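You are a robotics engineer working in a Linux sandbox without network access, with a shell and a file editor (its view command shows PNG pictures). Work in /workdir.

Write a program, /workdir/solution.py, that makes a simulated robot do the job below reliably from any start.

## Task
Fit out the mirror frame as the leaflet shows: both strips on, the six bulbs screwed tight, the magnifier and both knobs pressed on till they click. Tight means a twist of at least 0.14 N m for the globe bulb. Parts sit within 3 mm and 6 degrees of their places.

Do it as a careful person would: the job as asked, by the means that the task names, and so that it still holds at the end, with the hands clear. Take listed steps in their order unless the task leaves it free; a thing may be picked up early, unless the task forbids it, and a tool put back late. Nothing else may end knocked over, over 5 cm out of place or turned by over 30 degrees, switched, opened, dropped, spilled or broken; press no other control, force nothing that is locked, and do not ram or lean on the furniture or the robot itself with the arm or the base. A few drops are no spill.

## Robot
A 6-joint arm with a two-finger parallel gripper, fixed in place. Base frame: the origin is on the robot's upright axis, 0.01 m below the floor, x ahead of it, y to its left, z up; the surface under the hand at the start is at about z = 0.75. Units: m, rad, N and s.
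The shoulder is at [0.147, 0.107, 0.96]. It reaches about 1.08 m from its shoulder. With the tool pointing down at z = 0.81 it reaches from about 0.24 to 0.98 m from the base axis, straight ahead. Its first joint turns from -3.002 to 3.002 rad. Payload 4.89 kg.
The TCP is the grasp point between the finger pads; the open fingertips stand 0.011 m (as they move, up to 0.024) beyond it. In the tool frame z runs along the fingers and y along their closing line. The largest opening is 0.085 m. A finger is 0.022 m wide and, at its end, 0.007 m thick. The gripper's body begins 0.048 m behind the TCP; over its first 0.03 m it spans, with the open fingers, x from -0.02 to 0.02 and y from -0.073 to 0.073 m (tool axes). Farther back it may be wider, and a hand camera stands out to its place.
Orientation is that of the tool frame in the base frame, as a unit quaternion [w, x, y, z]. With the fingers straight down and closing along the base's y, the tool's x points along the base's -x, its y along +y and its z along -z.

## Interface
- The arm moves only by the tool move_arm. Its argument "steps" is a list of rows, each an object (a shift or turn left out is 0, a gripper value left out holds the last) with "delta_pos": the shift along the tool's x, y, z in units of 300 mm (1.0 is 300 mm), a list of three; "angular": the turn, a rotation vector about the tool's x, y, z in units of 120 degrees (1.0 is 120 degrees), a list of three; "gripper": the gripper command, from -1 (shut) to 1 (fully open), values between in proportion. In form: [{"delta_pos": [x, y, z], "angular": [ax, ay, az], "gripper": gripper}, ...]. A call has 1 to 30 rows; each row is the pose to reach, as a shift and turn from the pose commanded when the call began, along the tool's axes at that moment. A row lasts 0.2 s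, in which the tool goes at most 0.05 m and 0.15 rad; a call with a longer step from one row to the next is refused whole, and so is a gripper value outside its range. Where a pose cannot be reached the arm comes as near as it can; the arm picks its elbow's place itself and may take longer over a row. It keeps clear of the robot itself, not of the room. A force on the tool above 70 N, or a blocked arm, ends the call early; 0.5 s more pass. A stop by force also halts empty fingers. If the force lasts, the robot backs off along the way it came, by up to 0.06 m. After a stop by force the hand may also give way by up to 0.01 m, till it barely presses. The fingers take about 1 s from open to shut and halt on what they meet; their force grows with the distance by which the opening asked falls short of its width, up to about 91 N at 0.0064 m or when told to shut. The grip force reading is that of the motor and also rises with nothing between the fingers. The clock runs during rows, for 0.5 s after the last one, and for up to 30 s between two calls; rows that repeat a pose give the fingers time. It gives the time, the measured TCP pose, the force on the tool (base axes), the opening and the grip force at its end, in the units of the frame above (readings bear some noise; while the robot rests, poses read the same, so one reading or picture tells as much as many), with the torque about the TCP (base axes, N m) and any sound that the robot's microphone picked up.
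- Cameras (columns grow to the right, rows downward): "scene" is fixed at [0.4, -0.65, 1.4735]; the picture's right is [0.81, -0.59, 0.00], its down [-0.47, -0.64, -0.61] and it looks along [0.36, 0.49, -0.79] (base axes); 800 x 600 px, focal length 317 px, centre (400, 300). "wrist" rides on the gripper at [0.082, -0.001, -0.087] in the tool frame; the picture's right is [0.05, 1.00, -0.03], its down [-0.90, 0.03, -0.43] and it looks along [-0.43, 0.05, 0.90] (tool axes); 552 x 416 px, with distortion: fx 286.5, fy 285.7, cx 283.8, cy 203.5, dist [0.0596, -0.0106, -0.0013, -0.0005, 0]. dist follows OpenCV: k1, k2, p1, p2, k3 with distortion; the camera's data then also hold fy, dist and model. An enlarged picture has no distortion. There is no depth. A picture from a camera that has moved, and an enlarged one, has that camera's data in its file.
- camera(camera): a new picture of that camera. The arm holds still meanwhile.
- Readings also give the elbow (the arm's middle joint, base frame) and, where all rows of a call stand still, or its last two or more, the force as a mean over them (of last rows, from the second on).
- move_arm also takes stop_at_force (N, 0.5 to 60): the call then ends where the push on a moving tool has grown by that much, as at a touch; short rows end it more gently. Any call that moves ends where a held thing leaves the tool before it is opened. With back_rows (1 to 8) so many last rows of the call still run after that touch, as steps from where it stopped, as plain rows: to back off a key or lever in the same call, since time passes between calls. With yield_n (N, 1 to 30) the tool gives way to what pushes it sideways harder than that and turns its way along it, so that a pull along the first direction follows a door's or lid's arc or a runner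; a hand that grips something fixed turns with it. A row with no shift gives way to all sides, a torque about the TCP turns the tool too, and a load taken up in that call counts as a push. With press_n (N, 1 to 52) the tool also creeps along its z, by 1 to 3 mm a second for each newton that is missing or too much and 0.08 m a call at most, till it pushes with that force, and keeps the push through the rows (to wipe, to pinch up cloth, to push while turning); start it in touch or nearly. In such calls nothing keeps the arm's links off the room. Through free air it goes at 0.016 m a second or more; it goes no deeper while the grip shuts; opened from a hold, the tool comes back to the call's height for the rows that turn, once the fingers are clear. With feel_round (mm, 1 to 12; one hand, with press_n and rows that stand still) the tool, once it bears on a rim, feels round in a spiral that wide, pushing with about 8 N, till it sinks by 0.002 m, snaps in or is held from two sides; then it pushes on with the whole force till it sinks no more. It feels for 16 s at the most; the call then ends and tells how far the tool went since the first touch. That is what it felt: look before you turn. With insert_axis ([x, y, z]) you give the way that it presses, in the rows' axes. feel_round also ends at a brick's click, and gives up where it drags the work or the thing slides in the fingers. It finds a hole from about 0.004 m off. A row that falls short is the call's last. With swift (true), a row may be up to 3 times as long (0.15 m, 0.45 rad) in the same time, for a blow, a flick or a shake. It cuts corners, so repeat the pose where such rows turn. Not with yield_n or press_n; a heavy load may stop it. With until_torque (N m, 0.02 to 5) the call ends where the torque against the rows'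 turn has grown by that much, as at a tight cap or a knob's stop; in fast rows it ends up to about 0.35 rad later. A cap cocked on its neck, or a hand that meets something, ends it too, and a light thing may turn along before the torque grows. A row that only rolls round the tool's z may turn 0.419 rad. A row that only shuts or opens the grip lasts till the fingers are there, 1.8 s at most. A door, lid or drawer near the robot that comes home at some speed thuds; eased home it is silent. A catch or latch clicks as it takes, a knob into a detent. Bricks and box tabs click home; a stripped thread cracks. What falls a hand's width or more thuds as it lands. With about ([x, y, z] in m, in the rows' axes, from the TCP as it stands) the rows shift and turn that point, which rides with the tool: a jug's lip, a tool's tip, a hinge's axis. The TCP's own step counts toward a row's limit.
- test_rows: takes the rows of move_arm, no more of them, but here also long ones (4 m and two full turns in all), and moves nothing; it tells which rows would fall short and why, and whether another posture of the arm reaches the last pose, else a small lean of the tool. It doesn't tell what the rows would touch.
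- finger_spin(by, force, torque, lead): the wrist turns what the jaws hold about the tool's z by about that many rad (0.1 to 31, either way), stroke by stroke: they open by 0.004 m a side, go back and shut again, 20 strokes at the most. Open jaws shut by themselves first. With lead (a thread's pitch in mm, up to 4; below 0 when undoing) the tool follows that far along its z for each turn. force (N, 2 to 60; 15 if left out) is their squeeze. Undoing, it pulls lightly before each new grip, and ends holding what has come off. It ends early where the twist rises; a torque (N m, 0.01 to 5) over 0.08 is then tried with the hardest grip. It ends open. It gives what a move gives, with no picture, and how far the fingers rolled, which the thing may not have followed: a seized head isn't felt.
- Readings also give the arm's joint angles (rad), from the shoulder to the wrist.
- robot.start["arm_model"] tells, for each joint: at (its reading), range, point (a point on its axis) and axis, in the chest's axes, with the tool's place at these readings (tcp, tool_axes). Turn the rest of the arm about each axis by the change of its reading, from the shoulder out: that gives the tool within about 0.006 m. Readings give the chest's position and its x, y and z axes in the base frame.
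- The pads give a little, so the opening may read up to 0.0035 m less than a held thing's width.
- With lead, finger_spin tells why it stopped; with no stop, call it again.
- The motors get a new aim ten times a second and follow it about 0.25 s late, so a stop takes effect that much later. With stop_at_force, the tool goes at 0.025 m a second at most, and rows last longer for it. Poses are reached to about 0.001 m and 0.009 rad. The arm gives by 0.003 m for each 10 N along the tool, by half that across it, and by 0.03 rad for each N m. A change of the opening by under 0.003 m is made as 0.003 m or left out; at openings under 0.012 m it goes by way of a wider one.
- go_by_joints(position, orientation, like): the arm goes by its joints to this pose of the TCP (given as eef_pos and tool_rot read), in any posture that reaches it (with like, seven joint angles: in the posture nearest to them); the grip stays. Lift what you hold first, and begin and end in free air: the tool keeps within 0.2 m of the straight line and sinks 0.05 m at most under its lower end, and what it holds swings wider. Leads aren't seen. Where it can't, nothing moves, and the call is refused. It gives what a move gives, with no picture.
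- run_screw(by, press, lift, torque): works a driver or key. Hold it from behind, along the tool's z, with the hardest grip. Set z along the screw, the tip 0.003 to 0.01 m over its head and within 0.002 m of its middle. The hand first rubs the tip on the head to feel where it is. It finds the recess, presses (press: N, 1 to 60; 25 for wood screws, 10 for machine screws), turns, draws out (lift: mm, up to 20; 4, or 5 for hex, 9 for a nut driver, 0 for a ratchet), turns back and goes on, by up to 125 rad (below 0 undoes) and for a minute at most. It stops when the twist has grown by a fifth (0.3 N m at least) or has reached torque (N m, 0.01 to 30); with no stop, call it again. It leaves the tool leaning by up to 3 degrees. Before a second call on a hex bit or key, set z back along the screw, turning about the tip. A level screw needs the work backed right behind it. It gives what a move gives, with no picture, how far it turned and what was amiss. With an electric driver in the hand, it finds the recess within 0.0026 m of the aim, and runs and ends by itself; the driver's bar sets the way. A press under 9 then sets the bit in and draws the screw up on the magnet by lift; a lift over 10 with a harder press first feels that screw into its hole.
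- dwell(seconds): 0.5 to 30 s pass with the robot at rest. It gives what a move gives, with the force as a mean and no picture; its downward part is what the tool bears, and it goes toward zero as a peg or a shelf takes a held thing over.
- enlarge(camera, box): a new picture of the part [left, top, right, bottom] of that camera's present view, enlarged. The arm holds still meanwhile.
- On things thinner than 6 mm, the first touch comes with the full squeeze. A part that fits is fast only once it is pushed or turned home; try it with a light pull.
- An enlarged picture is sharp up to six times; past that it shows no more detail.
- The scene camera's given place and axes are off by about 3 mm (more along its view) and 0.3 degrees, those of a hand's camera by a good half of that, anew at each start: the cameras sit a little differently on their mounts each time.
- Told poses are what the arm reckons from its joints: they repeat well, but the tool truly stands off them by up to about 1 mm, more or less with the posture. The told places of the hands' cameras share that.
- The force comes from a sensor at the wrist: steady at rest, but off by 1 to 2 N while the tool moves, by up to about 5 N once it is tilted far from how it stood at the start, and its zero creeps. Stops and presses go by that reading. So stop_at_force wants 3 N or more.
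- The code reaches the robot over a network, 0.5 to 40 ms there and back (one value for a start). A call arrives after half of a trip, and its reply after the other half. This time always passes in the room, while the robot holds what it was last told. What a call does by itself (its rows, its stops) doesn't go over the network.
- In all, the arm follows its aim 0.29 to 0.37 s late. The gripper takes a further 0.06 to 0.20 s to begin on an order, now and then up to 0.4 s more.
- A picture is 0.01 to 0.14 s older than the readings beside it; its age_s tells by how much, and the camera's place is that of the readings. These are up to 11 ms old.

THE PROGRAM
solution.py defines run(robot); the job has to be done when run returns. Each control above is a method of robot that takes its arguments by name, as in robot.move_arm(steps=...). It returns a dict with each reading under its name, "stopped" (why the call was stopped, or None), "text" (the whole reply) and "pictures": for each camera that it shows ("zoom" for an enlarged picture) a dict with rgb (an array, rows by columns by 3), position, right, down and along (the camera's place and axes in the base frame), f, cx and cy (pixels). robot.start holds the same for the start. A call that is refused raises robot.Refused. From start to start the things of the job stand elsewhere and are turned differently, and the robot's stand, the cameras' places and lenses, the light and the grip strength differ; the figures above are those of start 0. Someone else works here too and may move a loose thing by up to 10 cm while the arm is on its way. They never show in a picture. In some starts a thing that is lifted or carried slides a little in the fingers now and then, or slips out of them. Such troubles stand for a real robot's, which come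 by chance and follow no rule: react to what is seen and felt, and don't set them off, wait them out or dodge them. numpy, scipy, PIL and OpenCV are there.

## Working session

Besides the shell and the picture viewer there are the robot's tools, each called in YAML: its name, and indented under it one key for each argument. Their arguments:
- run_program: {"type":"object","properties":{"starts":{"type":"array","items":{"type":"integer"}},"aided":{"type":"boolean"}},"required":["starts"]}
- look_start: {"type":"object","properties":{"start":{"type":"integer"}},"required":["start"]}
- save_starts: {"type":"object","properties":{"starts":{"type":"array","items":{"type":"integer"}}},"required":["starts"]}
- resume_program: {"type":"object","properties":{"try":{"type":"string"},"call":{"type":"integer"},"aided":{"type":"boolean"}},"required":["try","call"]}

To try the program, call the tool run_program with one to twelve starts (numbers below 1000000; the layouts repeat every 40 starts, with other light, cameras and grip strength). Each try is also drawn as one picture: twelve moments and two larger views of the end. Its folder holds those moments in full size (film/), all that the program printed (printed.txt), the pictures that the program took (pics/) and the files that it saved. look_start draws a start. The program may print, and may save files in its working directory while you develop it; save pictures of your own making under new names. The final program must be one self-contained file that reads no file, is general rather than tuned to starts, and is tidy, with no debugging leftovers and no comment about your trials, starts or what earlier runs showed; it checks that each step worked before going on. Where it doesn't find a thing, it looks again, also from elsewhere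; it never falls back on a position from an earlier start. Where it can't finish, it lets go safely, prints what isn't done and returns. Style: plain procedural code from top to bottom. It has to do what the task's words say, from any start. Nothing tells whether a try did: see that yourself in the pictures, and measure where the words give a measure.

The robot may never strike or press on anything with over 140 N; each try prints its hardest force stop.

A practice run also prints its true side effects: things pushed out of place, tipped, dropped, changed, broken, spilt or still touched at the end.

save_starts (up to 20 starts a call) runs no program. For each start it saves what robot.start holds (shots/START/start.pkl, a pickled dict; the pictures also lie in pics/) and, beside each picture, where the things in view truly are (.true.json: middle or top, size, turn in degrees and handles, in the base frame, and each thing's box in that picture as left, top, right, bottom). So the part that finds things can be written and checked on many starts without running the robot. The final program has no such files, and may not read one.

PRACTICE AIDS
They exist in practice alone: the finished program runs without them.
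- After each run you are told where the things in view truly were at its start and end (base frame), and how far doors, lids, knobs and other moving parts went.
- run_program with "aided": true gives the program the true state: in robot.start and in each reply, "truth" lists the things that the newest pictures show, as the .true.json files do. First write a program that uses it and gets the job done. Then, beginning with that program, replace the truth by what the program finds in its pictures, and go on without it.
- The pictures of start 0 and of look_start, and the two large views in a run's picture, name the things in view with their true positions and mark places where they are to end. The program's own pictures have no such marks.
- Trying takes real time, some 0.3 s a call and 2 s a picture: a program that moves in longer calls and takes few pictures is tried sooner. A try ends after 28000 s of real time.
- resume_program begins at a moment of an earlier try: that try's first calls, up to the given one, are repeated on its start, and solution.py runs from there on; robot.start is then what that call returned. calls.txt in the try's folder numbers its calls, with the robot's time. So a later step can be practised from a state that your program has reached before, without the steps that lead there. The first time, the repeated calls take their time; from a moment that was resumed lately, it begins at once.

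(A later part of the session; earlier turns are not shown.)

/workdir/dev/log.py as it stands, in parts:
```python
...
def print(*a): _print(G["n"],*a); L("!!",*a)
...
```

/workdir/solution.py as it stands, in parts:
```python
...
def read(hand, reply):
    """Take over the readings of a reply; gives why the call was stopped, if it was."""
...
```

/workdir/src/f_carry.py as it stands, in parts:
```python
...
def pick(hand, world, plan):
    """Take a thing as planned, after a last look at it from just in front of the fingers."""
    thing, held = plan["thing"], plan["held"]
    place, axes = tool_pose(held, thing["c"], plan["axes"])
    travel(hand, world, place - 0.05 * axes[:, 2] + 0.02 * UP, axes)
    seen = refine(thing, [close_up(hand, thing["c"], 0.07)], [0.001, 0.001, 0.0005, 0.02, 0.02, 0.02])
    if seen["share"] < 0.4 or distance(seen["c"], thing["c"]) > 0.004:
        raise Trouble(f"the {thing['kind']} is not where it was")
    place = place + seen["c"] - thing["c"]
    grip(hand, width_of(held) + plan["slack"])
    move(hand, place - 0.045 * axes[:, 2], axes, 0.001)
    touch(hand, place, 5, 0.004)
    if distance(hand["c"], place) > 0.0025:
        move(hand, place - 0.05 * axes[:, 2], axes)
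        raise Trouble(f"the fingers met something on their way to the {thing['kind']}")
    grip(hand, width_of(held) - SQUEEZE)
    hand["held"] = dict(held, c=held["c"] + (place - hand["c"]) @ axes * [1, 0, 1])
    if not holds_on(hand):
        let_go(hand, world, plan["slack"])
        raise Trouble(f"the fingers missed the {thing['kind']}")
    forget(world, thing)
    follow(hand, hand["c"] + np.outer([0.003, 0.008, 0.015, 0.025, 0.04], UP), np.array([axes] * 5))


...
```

```bash
cd /workdir && cat src/b_vision.py
```

```text
# ---------------------------------------------------------------- pictures

GRAIN = 2048  # the layers of a view are kept as whole numbers, this many to the unit


def tones(rgb):
    """Brightness, warmth (red over blue) and redness (red over green), all as logarithms."""
    log = np.log(cv2.GaussianBlur(rgb.astype(np.float32), (0, 0), 0.8) + 12)
    colour = np.dstack([2 * (log[..., 0] - log[..., 2]), 3 * (log[..., 0] - log[..., 1])])
    return np.dstack([log.mean(2), cv2.GaussianBlur(colour, (0, 0), 0.9)])


def edge_field(image):
    """Cosine and sine of twice the direction across each edge, fading where there is no edge."""
    dx, dy = (cv2.Sobel(image, cv2.CV_32F, *order, scale=1 / 8) for order in ((1, 0), (0, 1)))
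    strength = (dx * dx + dy * dy).sum(2) + 0.035 ** 2
    return np.dstack([(dx * dx - dy * dy).sum(2) / strength, 2 * (dx * dy).sum(2) / strength])


def packed(layer):
    return np.round(layer * GRAIN).astype(np.int16)


def make_view(picture, span):
    """Prepare an undistorted picture of things about span away."""
    image, shrink = tones(picture["rgb"]), min(1.0, span / picture["f"] / 0.0008)
    small = cv2.resize(image, None, fx=shrink, fy=shrink, interpolation=cv2.INTER_AREA)
    return {"eye": np.array(picture["position"], float), "f": picture["f"], "shrink": shrink,
            "axes": np.array([picture["right"], picture["down"], picture["along"]], float).T,
            "centre": np.array([picture["cx"], picture["cy"]]) - 0.5,
            "image": packed(image), "small": packed(small), "usual": np.median(small[::4, ::4], axis=(0, 1)),
            "edges": packed(cv2.GaussianBlur(edge_field(small), (0, 0), 1.0)),
            "clear": packed(np.pad(np.ones(np.subtract(image.shape[:2], 6)), 3))}


def project(view, points):
    """Pixels and depths of points of the base frame."""
    q = (points - view["eye"]) @ view["axes"]
    depth = np.maximum(q[..., 2:], 1e-3)
    return view["f"] * q[..., :2] / depth + view["centre"], depth[..., 0]


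def sample(view, layer, pixels):
    """Values of one of a view's layers at a list or grid of pixels."""
    if layer in ("small", "edges"):
        pixels = (pixels + 0.5) * view["shrink"] - 0.5
    grid = np.clip(pixels, -9, 9999).reshape(-1, pixels.shape[-2], 2).astype(np.float32)
    border = cv2.BORDER_CONSTANT if layer == "clear" else cv2.BORDER_REPLICATE
    values = cv2.remap(view[layer], grid, None, cv2.INTER_LINEAR, borderMode=border)
    return values.reshape(pixels.shape[:-1] + view[layer].shape[2:]) / np.float32(GRAIN)


def hide(view, points):
    """Leave the part of a view that a convex body covers out of all matching."""
    pixels = np.clip(project(view, points)[0], -20000, 20000).astype(np.int32)
    cv2.fillConvexPoly(view["clear"], cv2.convexHull(pixels), 0.0)


def views_of(views, point, radius=0.03, most=6):
    """The views that show the surroundings of a point best, one for each place of the camera."""
    around = point + radius * np.array([[0, 0, 0], [1, 0, 0], [-1, 0, 0], [0, 1, 0], [0, -1, 0]])
    worth = [sample(v, "clear", project(v, around)[0]).mean() ** 3 * v["f"] / distance(v["eye"], point) ** 3
             for v in views]
    chosen = []
    for i in np.argsort(worth)[::-1]:
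        if worth[i] > 0.05 * max(worth) and all(distance(views[i]["eye"], v["eye"]) > 0.01 for v in chosen):
            chosen.append(views[i])
    return chosen[:most]


def level_grid(centre, half, height, step):
    """A grid of points on a level plane; rows go along y and columns along x."""
    x, y = (np.arange(c - h, c + h, step) for c, h in zip(centre, half))
    return np.dstack([*np.meshgrid(x, y), np.full((len(y), len(x)), height)])


# ---------------------------------------------------------------- matching edges

def match(kind, places, axes, scales, views):
    """How well the edges of each of many poses agree with the views, from 0 to 1."""
    scales = np.broadcast_to(scales, len(places))[:, None]
    total, count = np.zeros(len(places)), np.full(len(places), 20.0)
    for view in views:
        points, tangents, seen = outline(kind, np.einsum("kji,kj->ki", axes, view["eye"] - places) / scales)
        to_camera = axes.transpose(0, 2, 1) @ view["axes"]
        q = scales[..., None] * (points @ to_camera) + ((places - view["eye"]) @ view["axes"])[:, None]
        t = tangents @ to_camera
        pixels = view["f"] * q[..., :2] / np.maximum(q[..., 2:], 1e-3) + view["centre"]
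        dx, dy = (t[..., i] * q[..., 2] - q[..., i] * t[..., 2] for i in (0, 1))
        field, weight = sample(view, "edges", pixels), sample(view, "clear", pixels) * seen
        agree = (field[..., 0] * (dy * dy - dx * dx) - 2 * field[..., 1] * dx * dy) / (dx * dx + dy * dy + 1e-12)
        total += (agree * weight).sum(1)
        count += weight.sum(1)
    return total / count


def best_pose(kind, places, axes, scale, views, shift, swing):
    """Take the best of many poses and improve them by ever smaller random steps."""
    random = np.random.default_rng(0)
    scores = match(kind, places, axes, scale, views)
    for size in (1.0, 0.7, 0.45, 0.25):
        best = np.argsort(-scores)[np.arange(160) % int(16 * size)]
        step = size * random.normal(size=(2, len(best), 3)) * (np.arange(len(best)) >= 4)[:, None]
        places, axes = places[best] + step[0] * shift, turn(step[1] * swing) @ axes[best]
        scores = match(kind, places, axes, scale, views)
    best = scores.argmax()
    return {"kind": kind, "c": places[best], "R": axes[best], "s": scale, "score": scores[best]}


def edges_of(thing, view):
    """A thing's edge points, tangents and visibility in the base frame."""
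    eye = (view["eye"] - thing["c"]) @ thing["R"] / thing["s"]
    points, tangents, seen = outline(thing["kind"], eye[None])
    return spot(thing, points[0]), tangents[0] @ thing["R"].T, seen[0]


def nearest_edges(view, points, tangents, seen, reach):
    """For each edge point: the picture's edge near it, the normal, a weight, and a pixel's size."""
    pixels, depth = project(view, points)
    normals = unit(project(view, points + 1e-4 * tangents)[0] - pixels)[:, ::-1] * [1, -1]
    size = depth / view["f"]
    seen = seen & (sample(view, "clear", pixels) > 0.99)
    reach = np.clip(reach / size, 1.5, 50)[:, None]
    most = int(reach[seen].max(initial=1)) + 3
    steps = np.arange(-most, most + 1)
    profile = sample(view, "image", pixels[:, None] + steps[:, None] * normals[:, None])
    slope, steps = np.linalg.norm(profile[:, 2:] - profile[:, :-2], axis=2), steps[2:-2]
    before, here, after = slope[:, :-2], slope[:, 1:-1], slope[:, 2:]
    peak = (here >= before) & (here > after) & (abs(steps) <= reach + 0.5)
    pick = np.arange(len(points)), (peak * here / (here + 0.15) * np.exp(-0.7 * (steps / reach) ** 2)).argmax(1)
    before, here, after, peak = before[pick], here[pick], after[pick], peak[pick]
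    offset = steps[pick[1]] + peak * 0.5 * (before - after) / np.minimum(before - 2 * here + after, -1e-6)
    weight = seen * peak * here ** 2 / (here ** 2 + 0.06 ** 2)
    return pixels + offset[:, None] * normals, normals * size[:, None], weight, size, seen


def fit(model, slack, views, reaches):
    """Adjust the numbers of model(numbers, view), from zero on, till its edges lie on the views'.

    Gives the numbers and the share of the edge points that the views bear out.
    """
    slack = np.asarray(slack, float)
    numbers, share = np.zeros(len(slack)), 0.0
    for reach in reaches if views else ():
        found = [nearest_edges(view, *model(numbers, view), reach) for view in views]
        targets, normals, weight, size, seen = (np.concatenate(column) for column in zip(*found))
        trials = numbers + np.vstack([0 * numbers, 1e-6 * np.eye(len(slack))])
        pixels = np.array([np.concatenate([project(v, model(x, v)[0])[0] for v in views]) for x in trials])
        misses = ((pixels - targets) * normals).sum(2)
        miss, slopes = misses[0], (misses[1:] - misses[0]).T / 1e-6
        noise, step = np.hypot(0.0002, 0.5 * size), 0 * numbers
        for _ in range(6):
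            trust = weight / (2 * noise * (1 + ((miss + slopes @ step) / np.maximum(noise, reach / 3)) ** 2)) ** 2
            step = -np.linalg.solve(slopes.T @ (slopes * trust[:, None]) + np.diag(slack ** -2),
                                    slopes.T @ (trust * miss) + numbers / slack ** 2)
        numbers = numbers + step
        share = (weight * np.exp(-0.5 * ((miss + slopes @ step) / (2 * noise)) ** 2)).sum() / (seen.sum() + 5)
    return numbers, share


def shifted(thing, numbers):
    return dict(thing, c=thing["c"] + numbers[:3], R=turn(numbers[3:6]) @ thing["R"])


def refine(thing, views, slack=(0.005, 0.005, 0.005, 0.2, 0.2, 0.2), reaches=(0.002, 0.0012, 0.0007, 0.0007)):
    """A thing with its pose fitted to the views."""
    numbers, share = fit(lambda x, view: edges_of(shifted(thing, x), view), slack, views, reaches)
    return dict(shifted(thing, numbers), share=share)


# ---------------------------------------------------------------- finding things

def ring_seeds(views, centre, half, heights, radius, spread, most, hue=(0, 0, 0)):
    """Points at which several views agree on a ring of about that radius, with more of a hue inside."""
    step, reach = 0.00125, int((radius + 3 * spread) / 0.00125) + 1
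    grid = level_grid(centre, half, np.mean(heights), step)
    x, y = np.meshgrid(*[np.arange(-reach, reach + 1) * step] * 2)
    ring = np.exp(-0.5 * ((np.hypot(x, y) - radius) / spread) ** 2)
    kernels = [(ring / ring.sum() * wave(2 * np.arctan2(y, x))).astype(np.float32) for wave in (np.cos, np.sin)]
    inside = np.hypot(x, y) < radius
    disc = (inside / inside.sum() - ~inside / (~inside).sum()).astype(np.float32)
    votes = np.zeros((len(heights),) + grid.shape[:2] + (2,), np.float32)
    for view in views:
        pixels = project(view, grid)[0]
        weight = sample(view, "clear", pixels) * unit(view["eye"] - grid)[..., 2].astype(np.float32) ** 6
        from_above = sample(view, "small", pixels)
        field = edge_field(from_above)
        vote = sum(cv2.filter2D(field[..., i], -1, kernels[i]) for i in (0, 1))
        vote += 0.5 * np.tanh(3 * cv2.filter2D(from_above @ np.float32(hue), -1, disc))
        layers, foot = np.dstack([vote * weight, weight]), (view["eye"] - grid[0, 0])[:2] / step
        for total, height in zip(votes, heights):
            k = (view["eye"][2] - height) / (view["eye"][2] - grid[0, 0, 2])
            total += cv2.warpAffine(layers, np.column_stack([k * np.eye(2), (1 - k) * foot]), grid.shape[1::-1])
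    votes = votes[..., 0] / (votes[..., 1] + 0.5)
    best, level, seeds = votes.max(0), votes.argmax(0), []
    for _ in range(most):
        row, column = np.unravel_index(best.argmax(), best.shape)
        seeds.append([*grid[row, column, :2], heights[level[row, column]]])
        cv2.circle(best, (int(column), int(row)), int(radius / step), -1.0, -1)
    return np.array(seeds)


def find_frame(views, centre, half):
    """The frame, from pairs of rings that could be two of its sockets."""
    seeds = ring_seeds(views, centre, half, np.arange(0.745, 0.82, 0.004), 0.0071, 0.001, 24)
    poses = []
    for (a, b), (m, n) in itertools.product(itertools.combinations(seeds, 2), itertools.permutations(SOCKETS, 2)):
        scale = distance(a, b) / distance(m, n)
        if 0.88 < scale < 1.12 and distance(m, n) > 0.1 and abs(a[2] - b[2]) < 0.009:
            axes = turn_z(np.arctan2(*(b - a)[1::-1]) - np.arctan2(*(n - m)[1::-1]))
            poses.append(((a + b - scale * axes @ (m + n)) / 2, axes, scale))
    if not poses:
        return None
    place, axes, scale = poses[match("frame", *map(np.array, zip(*poses)), views).argmax()]
    frame = {"kind": "frame", "c": place, "R": axes, "s": scale}
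    numbers, share = fit(lambda x, view: edges_of(dict(shifted(frame, x), s=scale + x[6]), view),
                         [0.01, 0.01, 0.01, 1e-5, 1e-5, 0.05, 0.03], views, (0.004, 0.003, 0.002, 0.002))
    return dict(shifted(frame, numbers), s=scale + numbers[6], share=share) if share > 0.6 else None


def find_leaflet(views, world):
    """The leaflet, which stands behind the frame: first the line of its foot, then its place along that."""
    behind, yaw = (grid.ravel() for grid in np.meshgrid(np.arange(0.1, 0.4, 0.002), np.arange(-0.6, 0.6, 0.015)))
    middle = np.append(world["frame"]["c"][:2], world["table"])
    views = views_of(views, middle + [0.28, 0.0, 0.12], 0.12)
    places, axes = middle + np.outer(behind, [1, 0, 0]), turn_z(yaw - np.pi / 2) @ turn([LEAFLET_SLOPE, 0, 0])
    best = np.repeat(np.argsort(-match("leaflet", places, axes, 1.0, views))[:40], 200)
    places = places[best] + axes[best, :, 0] * np.tile(np.linspace(-0.25, 0.25, 200), 40)[:, None]
    return best_pose("leaflet", places, axes[best], 1.0, views, [0.002, 0.002, 0.0], [0.0, 0.0, 0.01])


def over_frame(world, point):
    return gap([world["frame"]], point - UP) < 0.008


def stands_in_hole(globe, world):
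    """Whether a globe is where only that of a standing bulb can be."""
    height = (globe[2] - world["table"]) / world["frame"]["s"]
    return height > (FRAME_THICKNESS + 0.041 if over_frame(world, globe) else 0.054)


def rough_poses(kind, seed, world, views):
    """For each way in which a thing of that kind may lie, the best pose that shows a ring at the seed."""
    random, scale, shift = np.random.default_rng(0), world["frame"]["s"], [0.0015, 0.0015, 0.003]
    if kind in ("strip", "board"):
        axes = turn_z(np.arange(0, np.pi if kind == "strip" else 2 * np.pi, 0.03))
        places = np.vstack([seed - scale * axes @ hole for hole in (STRIP_HOLES if kind == "strip" else BOARD_HOLES)])
        steps = (shift, [0.08, 0.08, 0.015]) if kind == "strip" else ([0.001, 0.001, 0.0], [0.0, 0.0, 0.01])
        return [best_pose(kind, places, np.vstack([axes] * 3), scale, views, *steps)]
    places = seed + random.normal(size=(540, 3)) * [0.002, 0.002, 0.005] * (1.5 if kind == "bulb" else 1.0)
    headings = turn_z(np.arange(540) * 2 * np.pi / 540)
    if kind == "bulb":
        globe = best_pose("globe", places, turn_z(np.zeros(540)), scale, views, [0.001, 0.001, 0.002], 0.0)
        if stands_in_hole(globe["c"], world):
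            return [dict(globe, kind=kind)]
        places, ways = 0 * places + globe["c"], [np.linspace(1.0, 1.6, 5), np.linspace(1.75, 2.95, 7)]
    else:
        ways = [[0, 0, 0.2, 0.2, 0.45, 0.7]] + ([[1.57], [3.14, 2.94, 2.74]] if kind == "knob" else [])
    leans = [turn(np.outer(np.resize(tilts, 540), [1, 0, 0])) for tilts in ways]
    found = [best_pose(kind, places, headings @ lean, scale, views, shift, 0.15) for lean in leans]
    return found + [dict(thing, R=thing["R"] @ DOWN) for thing in found if kind == "knob"]


def thing_at(kind, seed, world, views):
    """The best pose for a thing of that kind at a seed."""
    found = []
    for thing in rough_poses(kind, seed, world, views):
        slack = [0.003, 0.003, 0.001, 1e-5, 1e-5, 0.03] if kind == "board" else [0.005] * 3 + [0.2] * 3
        if kind == "bulb" and tilt_of(thing) < 0.01:
            slack = [0.005] * 6
        found.append(refine(thing, views, slack) if thing["score"] > 0.2 else dict(thing, share=0.0))
    if kind == "bulb":
        found = [thing for thing in found if spot(thing, -BULB_LENGTH * UP)[2] > world["table"]] or found
    return max(found, key=lambda thing: thing["share"])


def tint_of(thing, views):
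    """How much more of its kind's hue a thing has than the views have on the whole."""
    inner = thing["c"] + 0.28 * WIDTH[thing["kind"]] * circle_edge(0, 1.0, 12)[:, :3]
    tints = [np.median(sample(v, "small", project(v, inner)[0]), axis=0) - v["usual"] for v in views]
    return np.percentile(np.dot(tints, HUES[thing["kind"]]), 60)


def merit_of(thing, world, views):
    """Above zero where the views bear a thing out."""
    kind, bonus = thing["kind"], 0.0
    if kind == "knob":
        bonus = 0.4 * np.clip(tint_of(thing, views), -0.5, 0.6)
    if kind == "bulb":
        bonus = 0.1 * np.clip(tint_of(thing, views), -0.5, 0.6)
        if over_frame(world, thing["c"]):
            bonus += 0.12 * (tilt_of(thing) < 0.1)  # a pale globe stands out less against the frame
        elif thing["c"][2] > world["table"] + 0.07 * thing["s"]:
            return -1.0
    return thing["share"] + bonus - LEAST_SHARE[kind]


def candidates(kind, world, views, centre, half, known):
    """Fitted poses of one kind in a region: at its rings, and at the things known there."""
    scale, (radius, spread, heights, most) = world["frame"]["s"], RINGS[kind]
    seeds = list(ring_seeds(views, centre, half, world["table"] + scale * heights, scale * radius, spread,
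                            most if max(half) > 0.3 else most // 3, HUES.get(kind, (0, 0, 0))))
    if kind == "board":
        seeds += [np.append(t["c"][:2], seeds[0][2]) for t in things_of(world, "bulb") if tilt_of(t) < 0.3]
    found = []
    for seed in seeds + [thing["c"] for thing in known if thing["kind"] == kind]:
        near = views_of(views, seed, 0.08 if kind in FLAT_EDGES else 0.03)
        if len(near) > 1:
            thing = thing_at(kind, seed, world, near)
            found.append(dict(thing, merit=merit_of(thing, world, near)))
    return found


def things_of(world, kind):
    return [thing for thing in world["things"] if thing["kind"] == kind]


def without(world, thing):
    return dict(world, things=[other for other in world["things"] if other is not thing])


def forget(world, thing):
    world.update(without(world, thing))


def overlap(thing, other):
    if thing["kind"] == other["kind"]:
        return gap([other], thing["c"]) < 0.006
    return thing["kind"] in RIMS and other["kind"] in RIMS and distance(thing["c"], other["c"]) < 0.022


def find_things(world, kinds, views, centre, half):
    """Find the loose things of those kinds in a region afresh, as many as the kit has."""
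    known, found = [], []
    for thing in world["things"]:
        near = views_of(views, thing["c"])
        in_view = len(near) > 1 and all(abs(thing["c"] - centre)[:2] < half)
        if in_view and thing["kind"] in kinds and "fitted" not in thing:
            forget(world, thing)
            known.append(thing)
            if thing["kind"] in FLAT_EDGES:
                thing = refine(thing, near)
                found.append(dict(thing, merit=merit_of(thing, world, near)))
    for kind in kinds:
        if len(things_of(world, kind)) < COUNT[kind]:
            found += candidates(kind, world, views, centre, half, known)
    for thing in sorted(found, key=lambda thing: -thing["merit"]):
        if thing["merit"] > 0 and len(things_of(world, thing["kind"])) < COUNT[thing["kind"]]:
            if not any(overlap(thing, other) for other in world["things"]):
                world["things"].append(thing)
```

```bash
cd /workdir && cat src/e_look.py; cat dev/build.sh dev/tw.sh; ls
```

```text
# ---------------------------------------------------------------- looking

SIGHT = unit(np.array([-0.17, 0.0, 1.0]))  # the middle of what the fingers leave free, in the tool's axes
TILES = [(0, 0, 1, 1), (0, 0, 0.53, 0.53), (0.47, 0, 1, 0.53), (0.24, 0.25, 0.76, 0.77)]
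# Places of the TCP, from the middle of a survey, and the tool's forward lean at each.
FRAME_SURVEY = [(-0.1, 0.14, 0), (-0.1, -0.14, 0), (0.08, -0.14, 0), (0.08, 0.14, 0)]
LEFT_SURVEY = [(-0.02, 0.1, 0.7), (-0.03, 0.17, 0), (0.07, 0.33, 0), (-0.03, 0.5, 0), (-0.19, 0.45, 0), (-0.19, 0.2, 0)]
KIT_SURVEY = LEFT_SURVEY + [(x, -y, lean) for x, y, lean in LEFT_SURVEY[::-1]]
# For each view of a point: the tool's lean forward and to the left, the last joint's angle, the distance.
CLOSE_VIEWS = [(0.15, 0.38, 0.0, 0.33), (0.15, -0.38, 0.0, 0.33), (-0.3, 0.0, 0.0, 0.33)]
CALIBRATION_VIEWS = [(0.0, 0.0, -2.5, 0.33), (0.0, -0.45, -1.5, 0.3), (0.0, 0.0, -1.5, 0.2), (0.5, 0.0, 0.0, 0.3),
                     (0.0, 0.0, 0.0, 0.2), (0.0, 0.45, 1.5, 0.3), (0.0, 0.0, 1.5, 0.2), (0.0, 0.0, 2.5, 0.25)]


def make_hand(robot):
    hand = {"robot": robot, "s": 1.0, "held": None, "heard": "", "camera error": np.zeros(6)}
    read(hand, robot.start)
    picture = robot.start["pictures"]["wrist"]
    hand["camera"] = dict(view_in(hand, make_view(picture, 0.3)), size=np.array(picture["rgb"].shape[1::-1]))
    return hand


def view_in(base, view):
    """A view with its place and axes in those of a thing or of the hand."""
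    return dict(view, eye=(view["eye"] - base["c"]) @ base["R"], axes=base["R"].T @ view["axes"])


def photograph(hand, box, span):
    """A view of a part of the hand camera's picture, given in shares of its size, less the fingers."""
    box = np.round(np.multiply(box, np.tile(hand["camera"]["size"], 2))).astype(int).tolist()
    view = make_view(hand["robot"].enlarge(camera="wrist", box=box)["pictures"]["zoom"], span)
    shift, swing = hand["camera error"].reshape(2, 3)
    view.update(eye=view["eye"] + view["axes"] @ shift, axes=view["axes"] @ turn(swing))
    half, tip = hand["width"] / 2, fingertip(hand["width"])
    finger = [(-0.0005, -0.0015), (0.01, -0.0015), (0.017, 0.003), (0.036, 0.045), (0.036, 0.08), (-0.0005, 0.08)]
    for side in (-1, 1):
        corners = [(x, side * (half + out), tip - back) for out, back in finger for x in (-0.0125, 0.0125)]
        hide(view, spot(hand, corners))
    return view


def close_up(hand, point, radius):
    """A view of a point's surroundings from where the hand is."""
    camera = hand["camera"]
    pixel, depth = project(camera, (point - hand["c"]) @ hand["R"])
    half = np.clip(radius * camera["f"] / depth / camera["size"][1], 1 / 12, 1 / 2)
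    middle = np.clip(pixel / camera["size"], half, 1 - half)
    return photograph(hand, [*(middle - half), *(middle + half)], depth)


def views_around(hand, world, point, radius, stances, swing=0.0):
    """Close-ups of a point from several sides, turned round it by swing."""
    views, heading = [], np.arctan2(point[1], point[0]) + swing
    for forward, left, angle, span in stances:
        along = turn_z(heading) @ unit(np.array([forward, left, -1.0]))
        axes = axes_for(within_reach(point - 0.25 * along, along), along, angle)
        places = point - axes @ hand["camera"]["eye"] - np.outer(np.arange(span, 0.6, 0.03), axes @ SIGHT)
        places = within_reach(places, along)
        costs = crowding(world, places, np.array([axes] * len(places)), hand_balls(hand["width"]), 0.025)
        travel(hand, world, places[np.argmin(costs + 0.1 * np.arange(len(places)))], axes)
        views.append(close_up(hand, point, radius))
    return views


def survey(hand, middle, stations):
    """Wide views from high above a middle, well over everything on the table."""
    views = []
    move(hand, np.append(hand["c"][:2], middle[2] + 0.34), hand["R"])
    for x, y, lean in stations:
        axes = turn([0, -lean, 0]) @ DOWN
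        move(hand, within_reach(middle + [x, y, 0.34], axes[:, 2]), axes)
        views += [photograph(hand, tile, 0.45) for tile in (TILES[:1] if lean else TILES)]
    return views


def seek_frame(hand, middle):
    """The frame and the views of it; looks farther round each time that it isn't seen."""
    views = []
    for x, y in [(0, 0), (0.1, 0.05), (-0.05, -0.25), (-0.05, 0.25)]:
        views += survey(hand, middle + [x, y, 0], FRAME_SURVEY)
        frame = find_frame(views, middle + [x, y, 0], (0.33, 0.36))
        if frame:
            return frame, views
    raise Trouble("the mirror frame was not found")


def calibrate(hand, world):
    """Find the frame, and fit its pose and size together with the error in the hand camera's told pose."""
    frame, views = seek_frame(hand, np.array([0.62, 0.15, 0.77]))
    world.update(frame=frame, table=frame["c"][2] - FRAME_THICKNESS)

    def model(numbers, view):
        points, tangents, seen = edges_of(dict(shifted(frame, numbers), s=frame["s"] + numbers[6]), view)
        in_camera = ((points - view["eye"]) @ view["axes"] - numbers[7:10]) @ turn(numbers[10:])
        return view["eye"] + in_camera @ view["axes"].T, tangents, seen

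    views = views + views_around(hand, world, frame["c"], 0.17, CALIBRATION_VIEWS)
    slack = [0.01, 0.01, 0.01, 1e-5, 1e-5, 0.05, 0.03] + [0.002, 0.002, 0.004] + [0.003] * 3
    numbers, share = fit(model, slack, views, (0.006, 0.005, 0.004, 0.003, 0.002, 0.002, 0.001, 0.001))
    if share < 0.5:
        raise Trouble("the hand camera could not be checked against the frame")
    hand["camera error"] += numbers[7:]
    world["frame"] = frame = dict(shifted(frame, numbers), s=frame["s"] + numbers[6])
    world["table"] = frame["c"][2] - FRAME_THICKNESS * frame["s"]


def fit_frame(world, frame, views, slack, reaches):
    """The frame, fitted to those of its edges that nothing covers."""
    solid, open_views = [thing for thing in world["things"] if thing["kind"] in WIDTH], []
    for view in views:
        points = edges_of(frame, view)[0]
        rays = points + np.arange(0.002, 0.1, 0.005)[:, None, None] * unit(view["eye"] - points)
        open_views.append(dict(view, uncovered=gap(solid, rays).min(0) > 0.0005))

    def model(numbers, view):
        points, tangents, seen = edges_of(shifted(frame, numbers), view)
        return points, tangents, seen & view["uncovered"]

    numbers, share = fit(model, slack, open_views, reaches)
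    return dict(shifted(frame, numbers), share=share)


def refit_frame(hand, world, views, slack, reaches):
    """The frame as the views show it: about where it was, or pushed a little way."""
    for view in views if hand["held"] else ():
        ring = circle_edge(0, 1.0)[:, :3] @ view["axes"].T
        hide(view, np.vstack([ball[:3] + (ball[3] + 0.005) * ring for ball in balls_of(carried(hand, hand["held"]))]))
    frame, steps = world["frame"], np.random.default_rng(0).normal(size=(2500, 3))
    pushed = best_pose("frame", frame["c"] + steps * [0.012, 0.012, 0.0], turn_z(0.04 * steps[:, 2]) @ frame["R"],
                       frame["s"], views, [0.002, 0.002, 0.0], [0.0, 0.0, 0.01])
    same, pushed = (fit_frame(world, start, views, slack, reaches) for start in (frame, pushed))
    return pushed if pushed["share"] > same["share"] + 0.08 else same


def has_moved(world, frame):
    return distance(spot(frame, SOCKETS), spot(world["frame"], SOCKETS)).max() > 0.004


def shift_frame(world, frame):
    """Note a new pose of the frame; what is fitted to it goes along."""
    for thing in world["things"]:
        if "fitted" in thing:
            thing.update(carried(frame, relative(world["frame"], thing)))
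    world["frame"] = frame


def inspect(hand, world, point, radius):
    """Look at a region from three sides and bring all that is known of it up to date."""
    grip(hand, OPEN)
    views = views_around(hand, world, point, radius + 0.02, CLOSE_VIEWS, 1.1 * world["setbacks"])
    if over_frame(world, point):
        slack = [0.003, 0.003, 0.0003, 1e-5, 1e-5, 0.02]
        shift_frame(world, refit_frame(hand, world, views, slack, (0.004, 0.003, 0.002, 0.001, 0.001)))
        if world["frame"]["share"] < 0.67:
            frame = seek_frame(hand, world["frame"]["c"])[0]
            frame = dict(world["frame"], c=np.append(frame["c"][:2], world["frame"]["c"][2]), R=frame["R"])
            if has_moved(world, frame):
                shift_frame(world, frame)
                raise Trouble("the frame has been moved")
    find_things(world, WIDTH, views, point, (radius, radius))


def take_stock(hand, world):
    """Survey the table for the parts, the boards, the leaflet and the clutter."""
    grip(hand, OPEN)
    middle = world["frame"]["c"]
    aside = turn_z(2.0 * world["setbacks"]) @ [0.0, 0.04, 0.0] if world["setbacks"] else 0.0
    views = survey(hand, middle + aside, KIT_SURVEY)
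    for kinds in (WIDTH, ["board"]):
        find_things(world, kinds, views, middle - [0.03, 0, 0], (0.34, 0.62))
    if not things_of(world, "leaflet"):
        world["things"].append(find_leaflet(views, world))
    map_clutter(world, views)


cd /workdir; if [ "$1" = final ]; then cat src/*.py > solution.py; else cat src/*.py dev/log.py $1 > solution.py; fi
# last twist of each bulb, and sounds
for d in /workdir/runs/$1_*; do echo -n "${d##*start}: "; grep -B1 "== fitted bulb" $d/log.txt | grep stroke | awk '{printf "%s(%s) ",$NF,$6}'; grep heard $d/log.txt | sed 's/.*heard//' | sort | uniq -c | tr -s ' \n' ' '; echo; done
dev
log.txt
pics
runs
shots
solution.py
src
start0
view
```

```bash
cd /workdir && cat dev/log.py; grep -n "stroke" runs/027_start8/log.txt | cut -c1-900 | tail -30
```

```text
# ======== dev logging
import pickle,time,traceback
np.set_printoptions(precision=1,suppress=True,linewidth=170)
PICS=[]; TRUTH=[]; EV=[]; G={"n":0,"t0":time.time()}
_mv=make_view
def make_view(p,span):
    v=_mv(p,span); v["rgb"]=p["rgb"]; v["span"]=span; return v
_ph=photograph
def photograph(hand,box,span):
    v=_ph(hand,box,span); PICS.append({k:v[k] for k in("rgb","span","eye","axes","f","centre")}|{"clear":v["clear"]>0,"truth":G.get("truth"),"hand":{k:hand[k] for k in("c","R","s","width","held")},"call":G["n"]}); return v
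class Spy:
    def __init__(s,r): s.r=r; s.start=r.start; s.Refused=r.Refused
    def __getattr__(s,n):
        def f(**k):
            if time.time()-G["t0"]>4500: raise RuntimeError("dev time limit")
            o=getattr(s.r,n)(**k); G["n"]+=1; G["truth"]=o.get("truth")
            if "eef_pos" in o: G["r"]=o
            if o.get("heard"): L("  heard",o["heard"])
            if not G.get("picked"):
              for t in o.get("truth") or []:
                if not any(q["name"]==t["name"] and distance(q["centre"],t["centre"])<.01 for q in TRUTH): TRUTH.append(t)
            return o
        return f
LOG=open("log.txt","w")
def L(*a): _print(f"[{G['n']} p{len(PICS)} {time.time()-G['t0']:.0f}s]",*a,file=LOG,flush=True)
_print=print
def print(*a): _print(G["n"],*a); L("!!",*a)
def state(hand,world): return ({k:v for k,v in hand.items() if k not in("robot","camera")},dict(world,things=[dict(t) for t in world["things"]]))
def wrap(name,after,before=None):
    f=globals()[name]
    def g(*a,**k):
        b=before(*a,**k) if before else None
        if name in("inspect","take_stock","pick","insert","check_held","refit_frame","calibrate","fit_part"):
            if name!="check_held": G["world"]=a[1]
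            EV.append((name,len(PICS),G["n"],*state(a[0],G["world"]),a[2:] if name in("inspect","pick","insert","fit_part") else None))
        r=f(*a,**k); after(r,b,*a,**k); return r
    globals()[name]=g
def th(t): return f"{t['kind'][:2]}({t['c'][0]:.3f},{t['c'][1]:.3f},{t['c'][2]:.4f} t{np.degrees(tilt_of(t)):.0f} {t.get('share',0):.2f})"
wrap("calibrate",lambda r,b,h,w:L("calib",h["camera error"]*1000,f"s {w['frame']['s']:.4f}",th(w["frame"])))
wrap("take_stock",lambda r,b,h,w:L("stock missing",missing(w),*map(th,w["things"])))
wrap("inspect",lambda r,b,h,w,p,rad:L("inspect missing",missing(w),"frame d",(w["frame"]["c"]-b["c"])*1000,f"{turn_of(w['frame']['R']@b['R'].T)[2]*1000:.1f} {w['frame']['share']:.2f}",*[th(t)+str((t["c"]-p)*1000) for t in w["things"] if distance(t["c"],p)<.02]),lambda h,w,p,r:w["frame"])
def _bp(h,w,p):
    G["picked"]=1; a=p["axes"]@p["held"]["R"].T
    L("pick",th(p["thing"]),f"cost {p['cost']:.1f} slack {p['slack']} lean {np.degrees(np.arccos(-a[2,2])):.0f} slant {np.degrees(np.arctan2(-p['held']['R'][0,2],-p['held']['R'][2,2])):.0f}",p["held"]["c"]*1000)
wrap("pick",lambda r,b,h,w,p:L(f"  picked w {(h['width']-width_of(p['held']))*1000:.1f} F {G['r']['gripper_force']}"),_bp)
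wrap("check_held",lambda r,b,h:L("  held d",(h["held"]["c"]-b["c"])*1000,np.degrees(turn_of(b["R"].T@h["held"]["R"])),f"{h['held']['share']:.2f}"),lambda h:h["held"])
wrap("refit_frame",lambda r,b,h,w,*a:h["held"] and L("  frame d",(r["c"]-w["frame"]["c"])*1000,f"{turn_of(r['R']@w['frame']['R'].T)[2]*1000:.1f} {r['share']:.2f}"))
wrap("touch",lambda r,b,h,p,*a:L("  touch left",(h["c"]-p)*1000,"F",G["r"]["ft_force"],"STOP" if G["r"]["stopped"] else ""))
wrap("stroke",lambda r,b,h,p,l:L(f"  stroke left {p['left']:.2f} z {h['c'][2]:.4f} grip {G['r']['gripper_force']} F",G["r"]["ft_force"],*[f"{t*100:.0f}" for t in p["twists"][b:]]),lambda h,p,l:len(p["twists"]))
wrap("insert",lambda r,b,h,*a:L(f"  inserted lean {np.degrees(np.arccos(-h['R'][2,2])):.0f}"))
wrap("lay_aside",lambda r,b,h,w:print("laid aside",th(w["things"][-1])))
wrap("fit_part",lambda r,b,h,w,s:L("== fitted",s[0],r))
_run=run
def run(robot):
    try: _run(Spy(robot))
    except Exception: print(traceback.format_exc()[-330:])
    for p in PICS: p["clear"]=np.packbits(p["clear"])
    pickle.dump(dict(pics=PICS,truth=TRUTH,ev=EV),open("data.pkl","wb")); _print(f"real {time.time()-G['t0']:.0f}s")
wrap("rock_in",lambda r,b,h,a:L("  rocked",(h["c"]-b)*1000,"F",G["r"]["ft_force"],G["r"]["stopped"]),lambda h,a:h["c"])
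wrap("push_free",lambda r,b,h,w,t:print("pushed",th(t)))
81:[376 p137 857s]   stroke left 13.27 z 0.8290 grip 17.7 F [0.3, 0.1, 3.0] 4
82:[381 p137 887s]   stroke left 7.67 z 0.8260 grip 16.5 F [0.2, -0.2, 0.5] 4
83:[413 p137 1012s]   stroke left 2.22 z 0.8238 grip 17.1 F [0.3, 0.4, 3.2] 4 3 3 3 4 5 5 3 3 3 4 3 4 3 3 4 4 3 3 3 3 3 3 3 3 3 3 3
84:[463 p137 1279s]   stroke left 0.51 z 0.8219 grip 16.9 F [0.7, 0.8, 0.6] 3 2 4 4 3 2 4 3 11 9 11 11 11 12 12 13 14 15 15 15 15 16 16 17 17 18 18 19 20 21 22 22 22 23 24 23 25 25 26 26 25 27 26 25 25 26 31
97:[509 p146 1403s]   stroke left 13.49 z 0.8293 grip 18.0 F [0.3, 0.2, 3.5] 1
98:[516 p146 1445s]   stroke left 7.88 z 0.8264 grip 17.8 F [2.1, 2.8, 2.8] 2
99:[546 p146 1566s]   stroke left 2.37 z 0.8230 grip 19.4 F [0.4, 0.1, 3.6] 4 3 4 3 3 3 3 3 4 4 3 3 4 3 3 2 3 2 3 3 3 3 2 2 4 2 2
100:[588 p146 1771s]   stroke left 0.77 z 0.8207 grip 17.2 F [0.9, 0.8, 0.6] 3 3 2 3 3 2 4 5 13 13 13 13 15 16 17 17 18 18 19 20 21 21 21 22 21 21 22 23 25 25 24 25 24 24 24 22 25 39
113:[635 p155 1903s]   stroke left 13.87 z 0.8302 grip 18.1 F [0.1, 0.9, 3.8] 4
114:[640 p155 1940s]   stroke left 8.27 z 0.8269 grip 16.6 F [0.9, 4.4, 0.4] 3
115:[668 p155 2066s]   stroke left 2.78 z 0.8243 grip 16.7 F [0.5, 0.1, 3.3] 3 2 4 3 3 3 3 3 3 2 3 3 3 3 3 3 4 2 3 3 4 3 3 3
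116:[715 p155 2258s]   stroke left 1.14 z 0.8221 grip 15.9 F [0.6, 0.0, 0.7] 2 3 3 2 3 3 3 5 13 15 14 15 16 17 18 18 19 19 20 21 21 22 22 23 23 24 24 26 24 25 25 25 26 25 26 24 26 24 28 27 26
129:[763 p164 2382s]   stroke left 13.98 z 0.8302 grip 16.3 F [0.8, -0.4, 3.6] 3
130:[770 p164 2423s]   stroke left 8.39 z 0.8269 grip 17.3 F [0.5, 0.4, 2.9] 3
131:[799 p164 2532s]   stroke left 2.92 z 0.8241 grip 16.5 F [1.4, -0.3, 3.6] 2 3 2 3 3 4 3 3 2 3 4 3 2 3 3 3 3 3 3 4 3 3 2
132:[845 p164 2695s]   stroke left 1.30 z 0.8218 grip 17.6 F [-2.4, -2.4, 0.3] 3 2 3 2 2 2 3 4 11 12 13 13 14 16 16 16 16 9 18 18 19 20 19 21 22 22 22 23 22 24 23 25 25 24 26 25 24 26 26 37
145:[889 p173 2808s]   stroke left 13.76 z 0.8299 grip 19.6 F [0.7, 0.4, 3.1] 4
146:[893 p173 2849s]   stroke left 8.16 z 0.8269 grip 16.9 F [1.7, -0.4, 3.4] 3
147:[921 p173 2961s]   stroke left 2.64 z 0.8238 grip 16.7 F [0.8, 0.5, 3.5] 3 2 4 4 3 4 4 4 3 3 4 4 3 2 4 3 3 5 4 4 4 3 3 3 4
148:[976 p173 3212s]   stroke left 0.97 z 0.8221 grip 16.5 F [1.4, -0.1, 0.6] 3 2 4 4 2 3 3 7 10 10 11 11 12 12 13 14 15 14 16 17 17 17 17 18 19 20 19 21 22 21 23 24 24 24 26 25 25 25 25 26 25 26 25 24 26 25 23 8 17 16 18
165:[1031 p185 3347s]   stroke left 14.34 z 0.8306 grip 17.6 F [4.5, -1.7, 0.8] 2
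166:[1038 p185 3387s]   stroke left 8.74 z 0.8278 grip 16.8 F [1.7, -0.4, 2.7] 3
167:[1062 p185 3493s]   stroke left 3.20 z 0.8250 grip 17.3 F [1.4, -1.1, 3.3] 4 2 2 2 2 2 2 2 2 2 2 2 2 4 2 2 4 2 2 4 2
168:[1111 p185 3669s]   stroke left 1.64 z 0.8241 grip 20.3 F [1.7, -0.2, 0.6] 2 3 3 2 3 4 3 7 9 9 11 11 12 12 13 15 14 15 16 17 17 19 19 20 20 22 22 22 23 23 24 25 26 25 25 25 26 25 26 26 25 26 38
```

```bash
cd /workdir && cp -r src dev/src_v3 && sed -i 's/let_go(hand, world, /let_go(hand, /' src/f_carry.py && python3 - <<'E'
import re
p='src/b_vision.py'; s=open(p).read()
a=s.index("    pick = np.arange(len(points))"); b=s.index("    weight = seen * peak")
s=s[:a]+s[a:b].replace("pick","best")+s[b:]
open(p,'w').write(s)
print(s[a:b])
E
grep -n "let_go" src/*.py; sh dev/build.sh final; python3 -m pyflakes solution.py 2>&1 | head; python3 -c "import solution"; awk 'length>120' solution.py | wc -l; df -h /workdir | tail -1; du -sh runs; free -m
```

```text
    best = np.arange(len(points)), (peak * here / (here + 0.15) * np.exp(-0.7 * (steps / reach) ** 2)).argmax(1)
    before, here, after, peak = before[best], here[best], after[best], peak[best]
    offset = steps[best[1]] + peak * 0.5 * (before - after) / np.minimum(before - 2 * here + after, -1e-6)

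src/f_carry.py:131:        let_go(hand, plan["slack"])
src/f_carry.py:137:def let_go(hand, slack):
src/f_carry.py:176:    let_go(hand, LET_GO)
src/f_carry.py:236:            return let_go(hand, LET_GO)
python3.13: No module named pyflakes
0
/dev/vda        252G   11G   71G  14% /
8.7G	runs
               total        used        free      shared  buff/cache   available
Mem:            3983         379        3504          13         342        3604
Swap:              0           0           0
```

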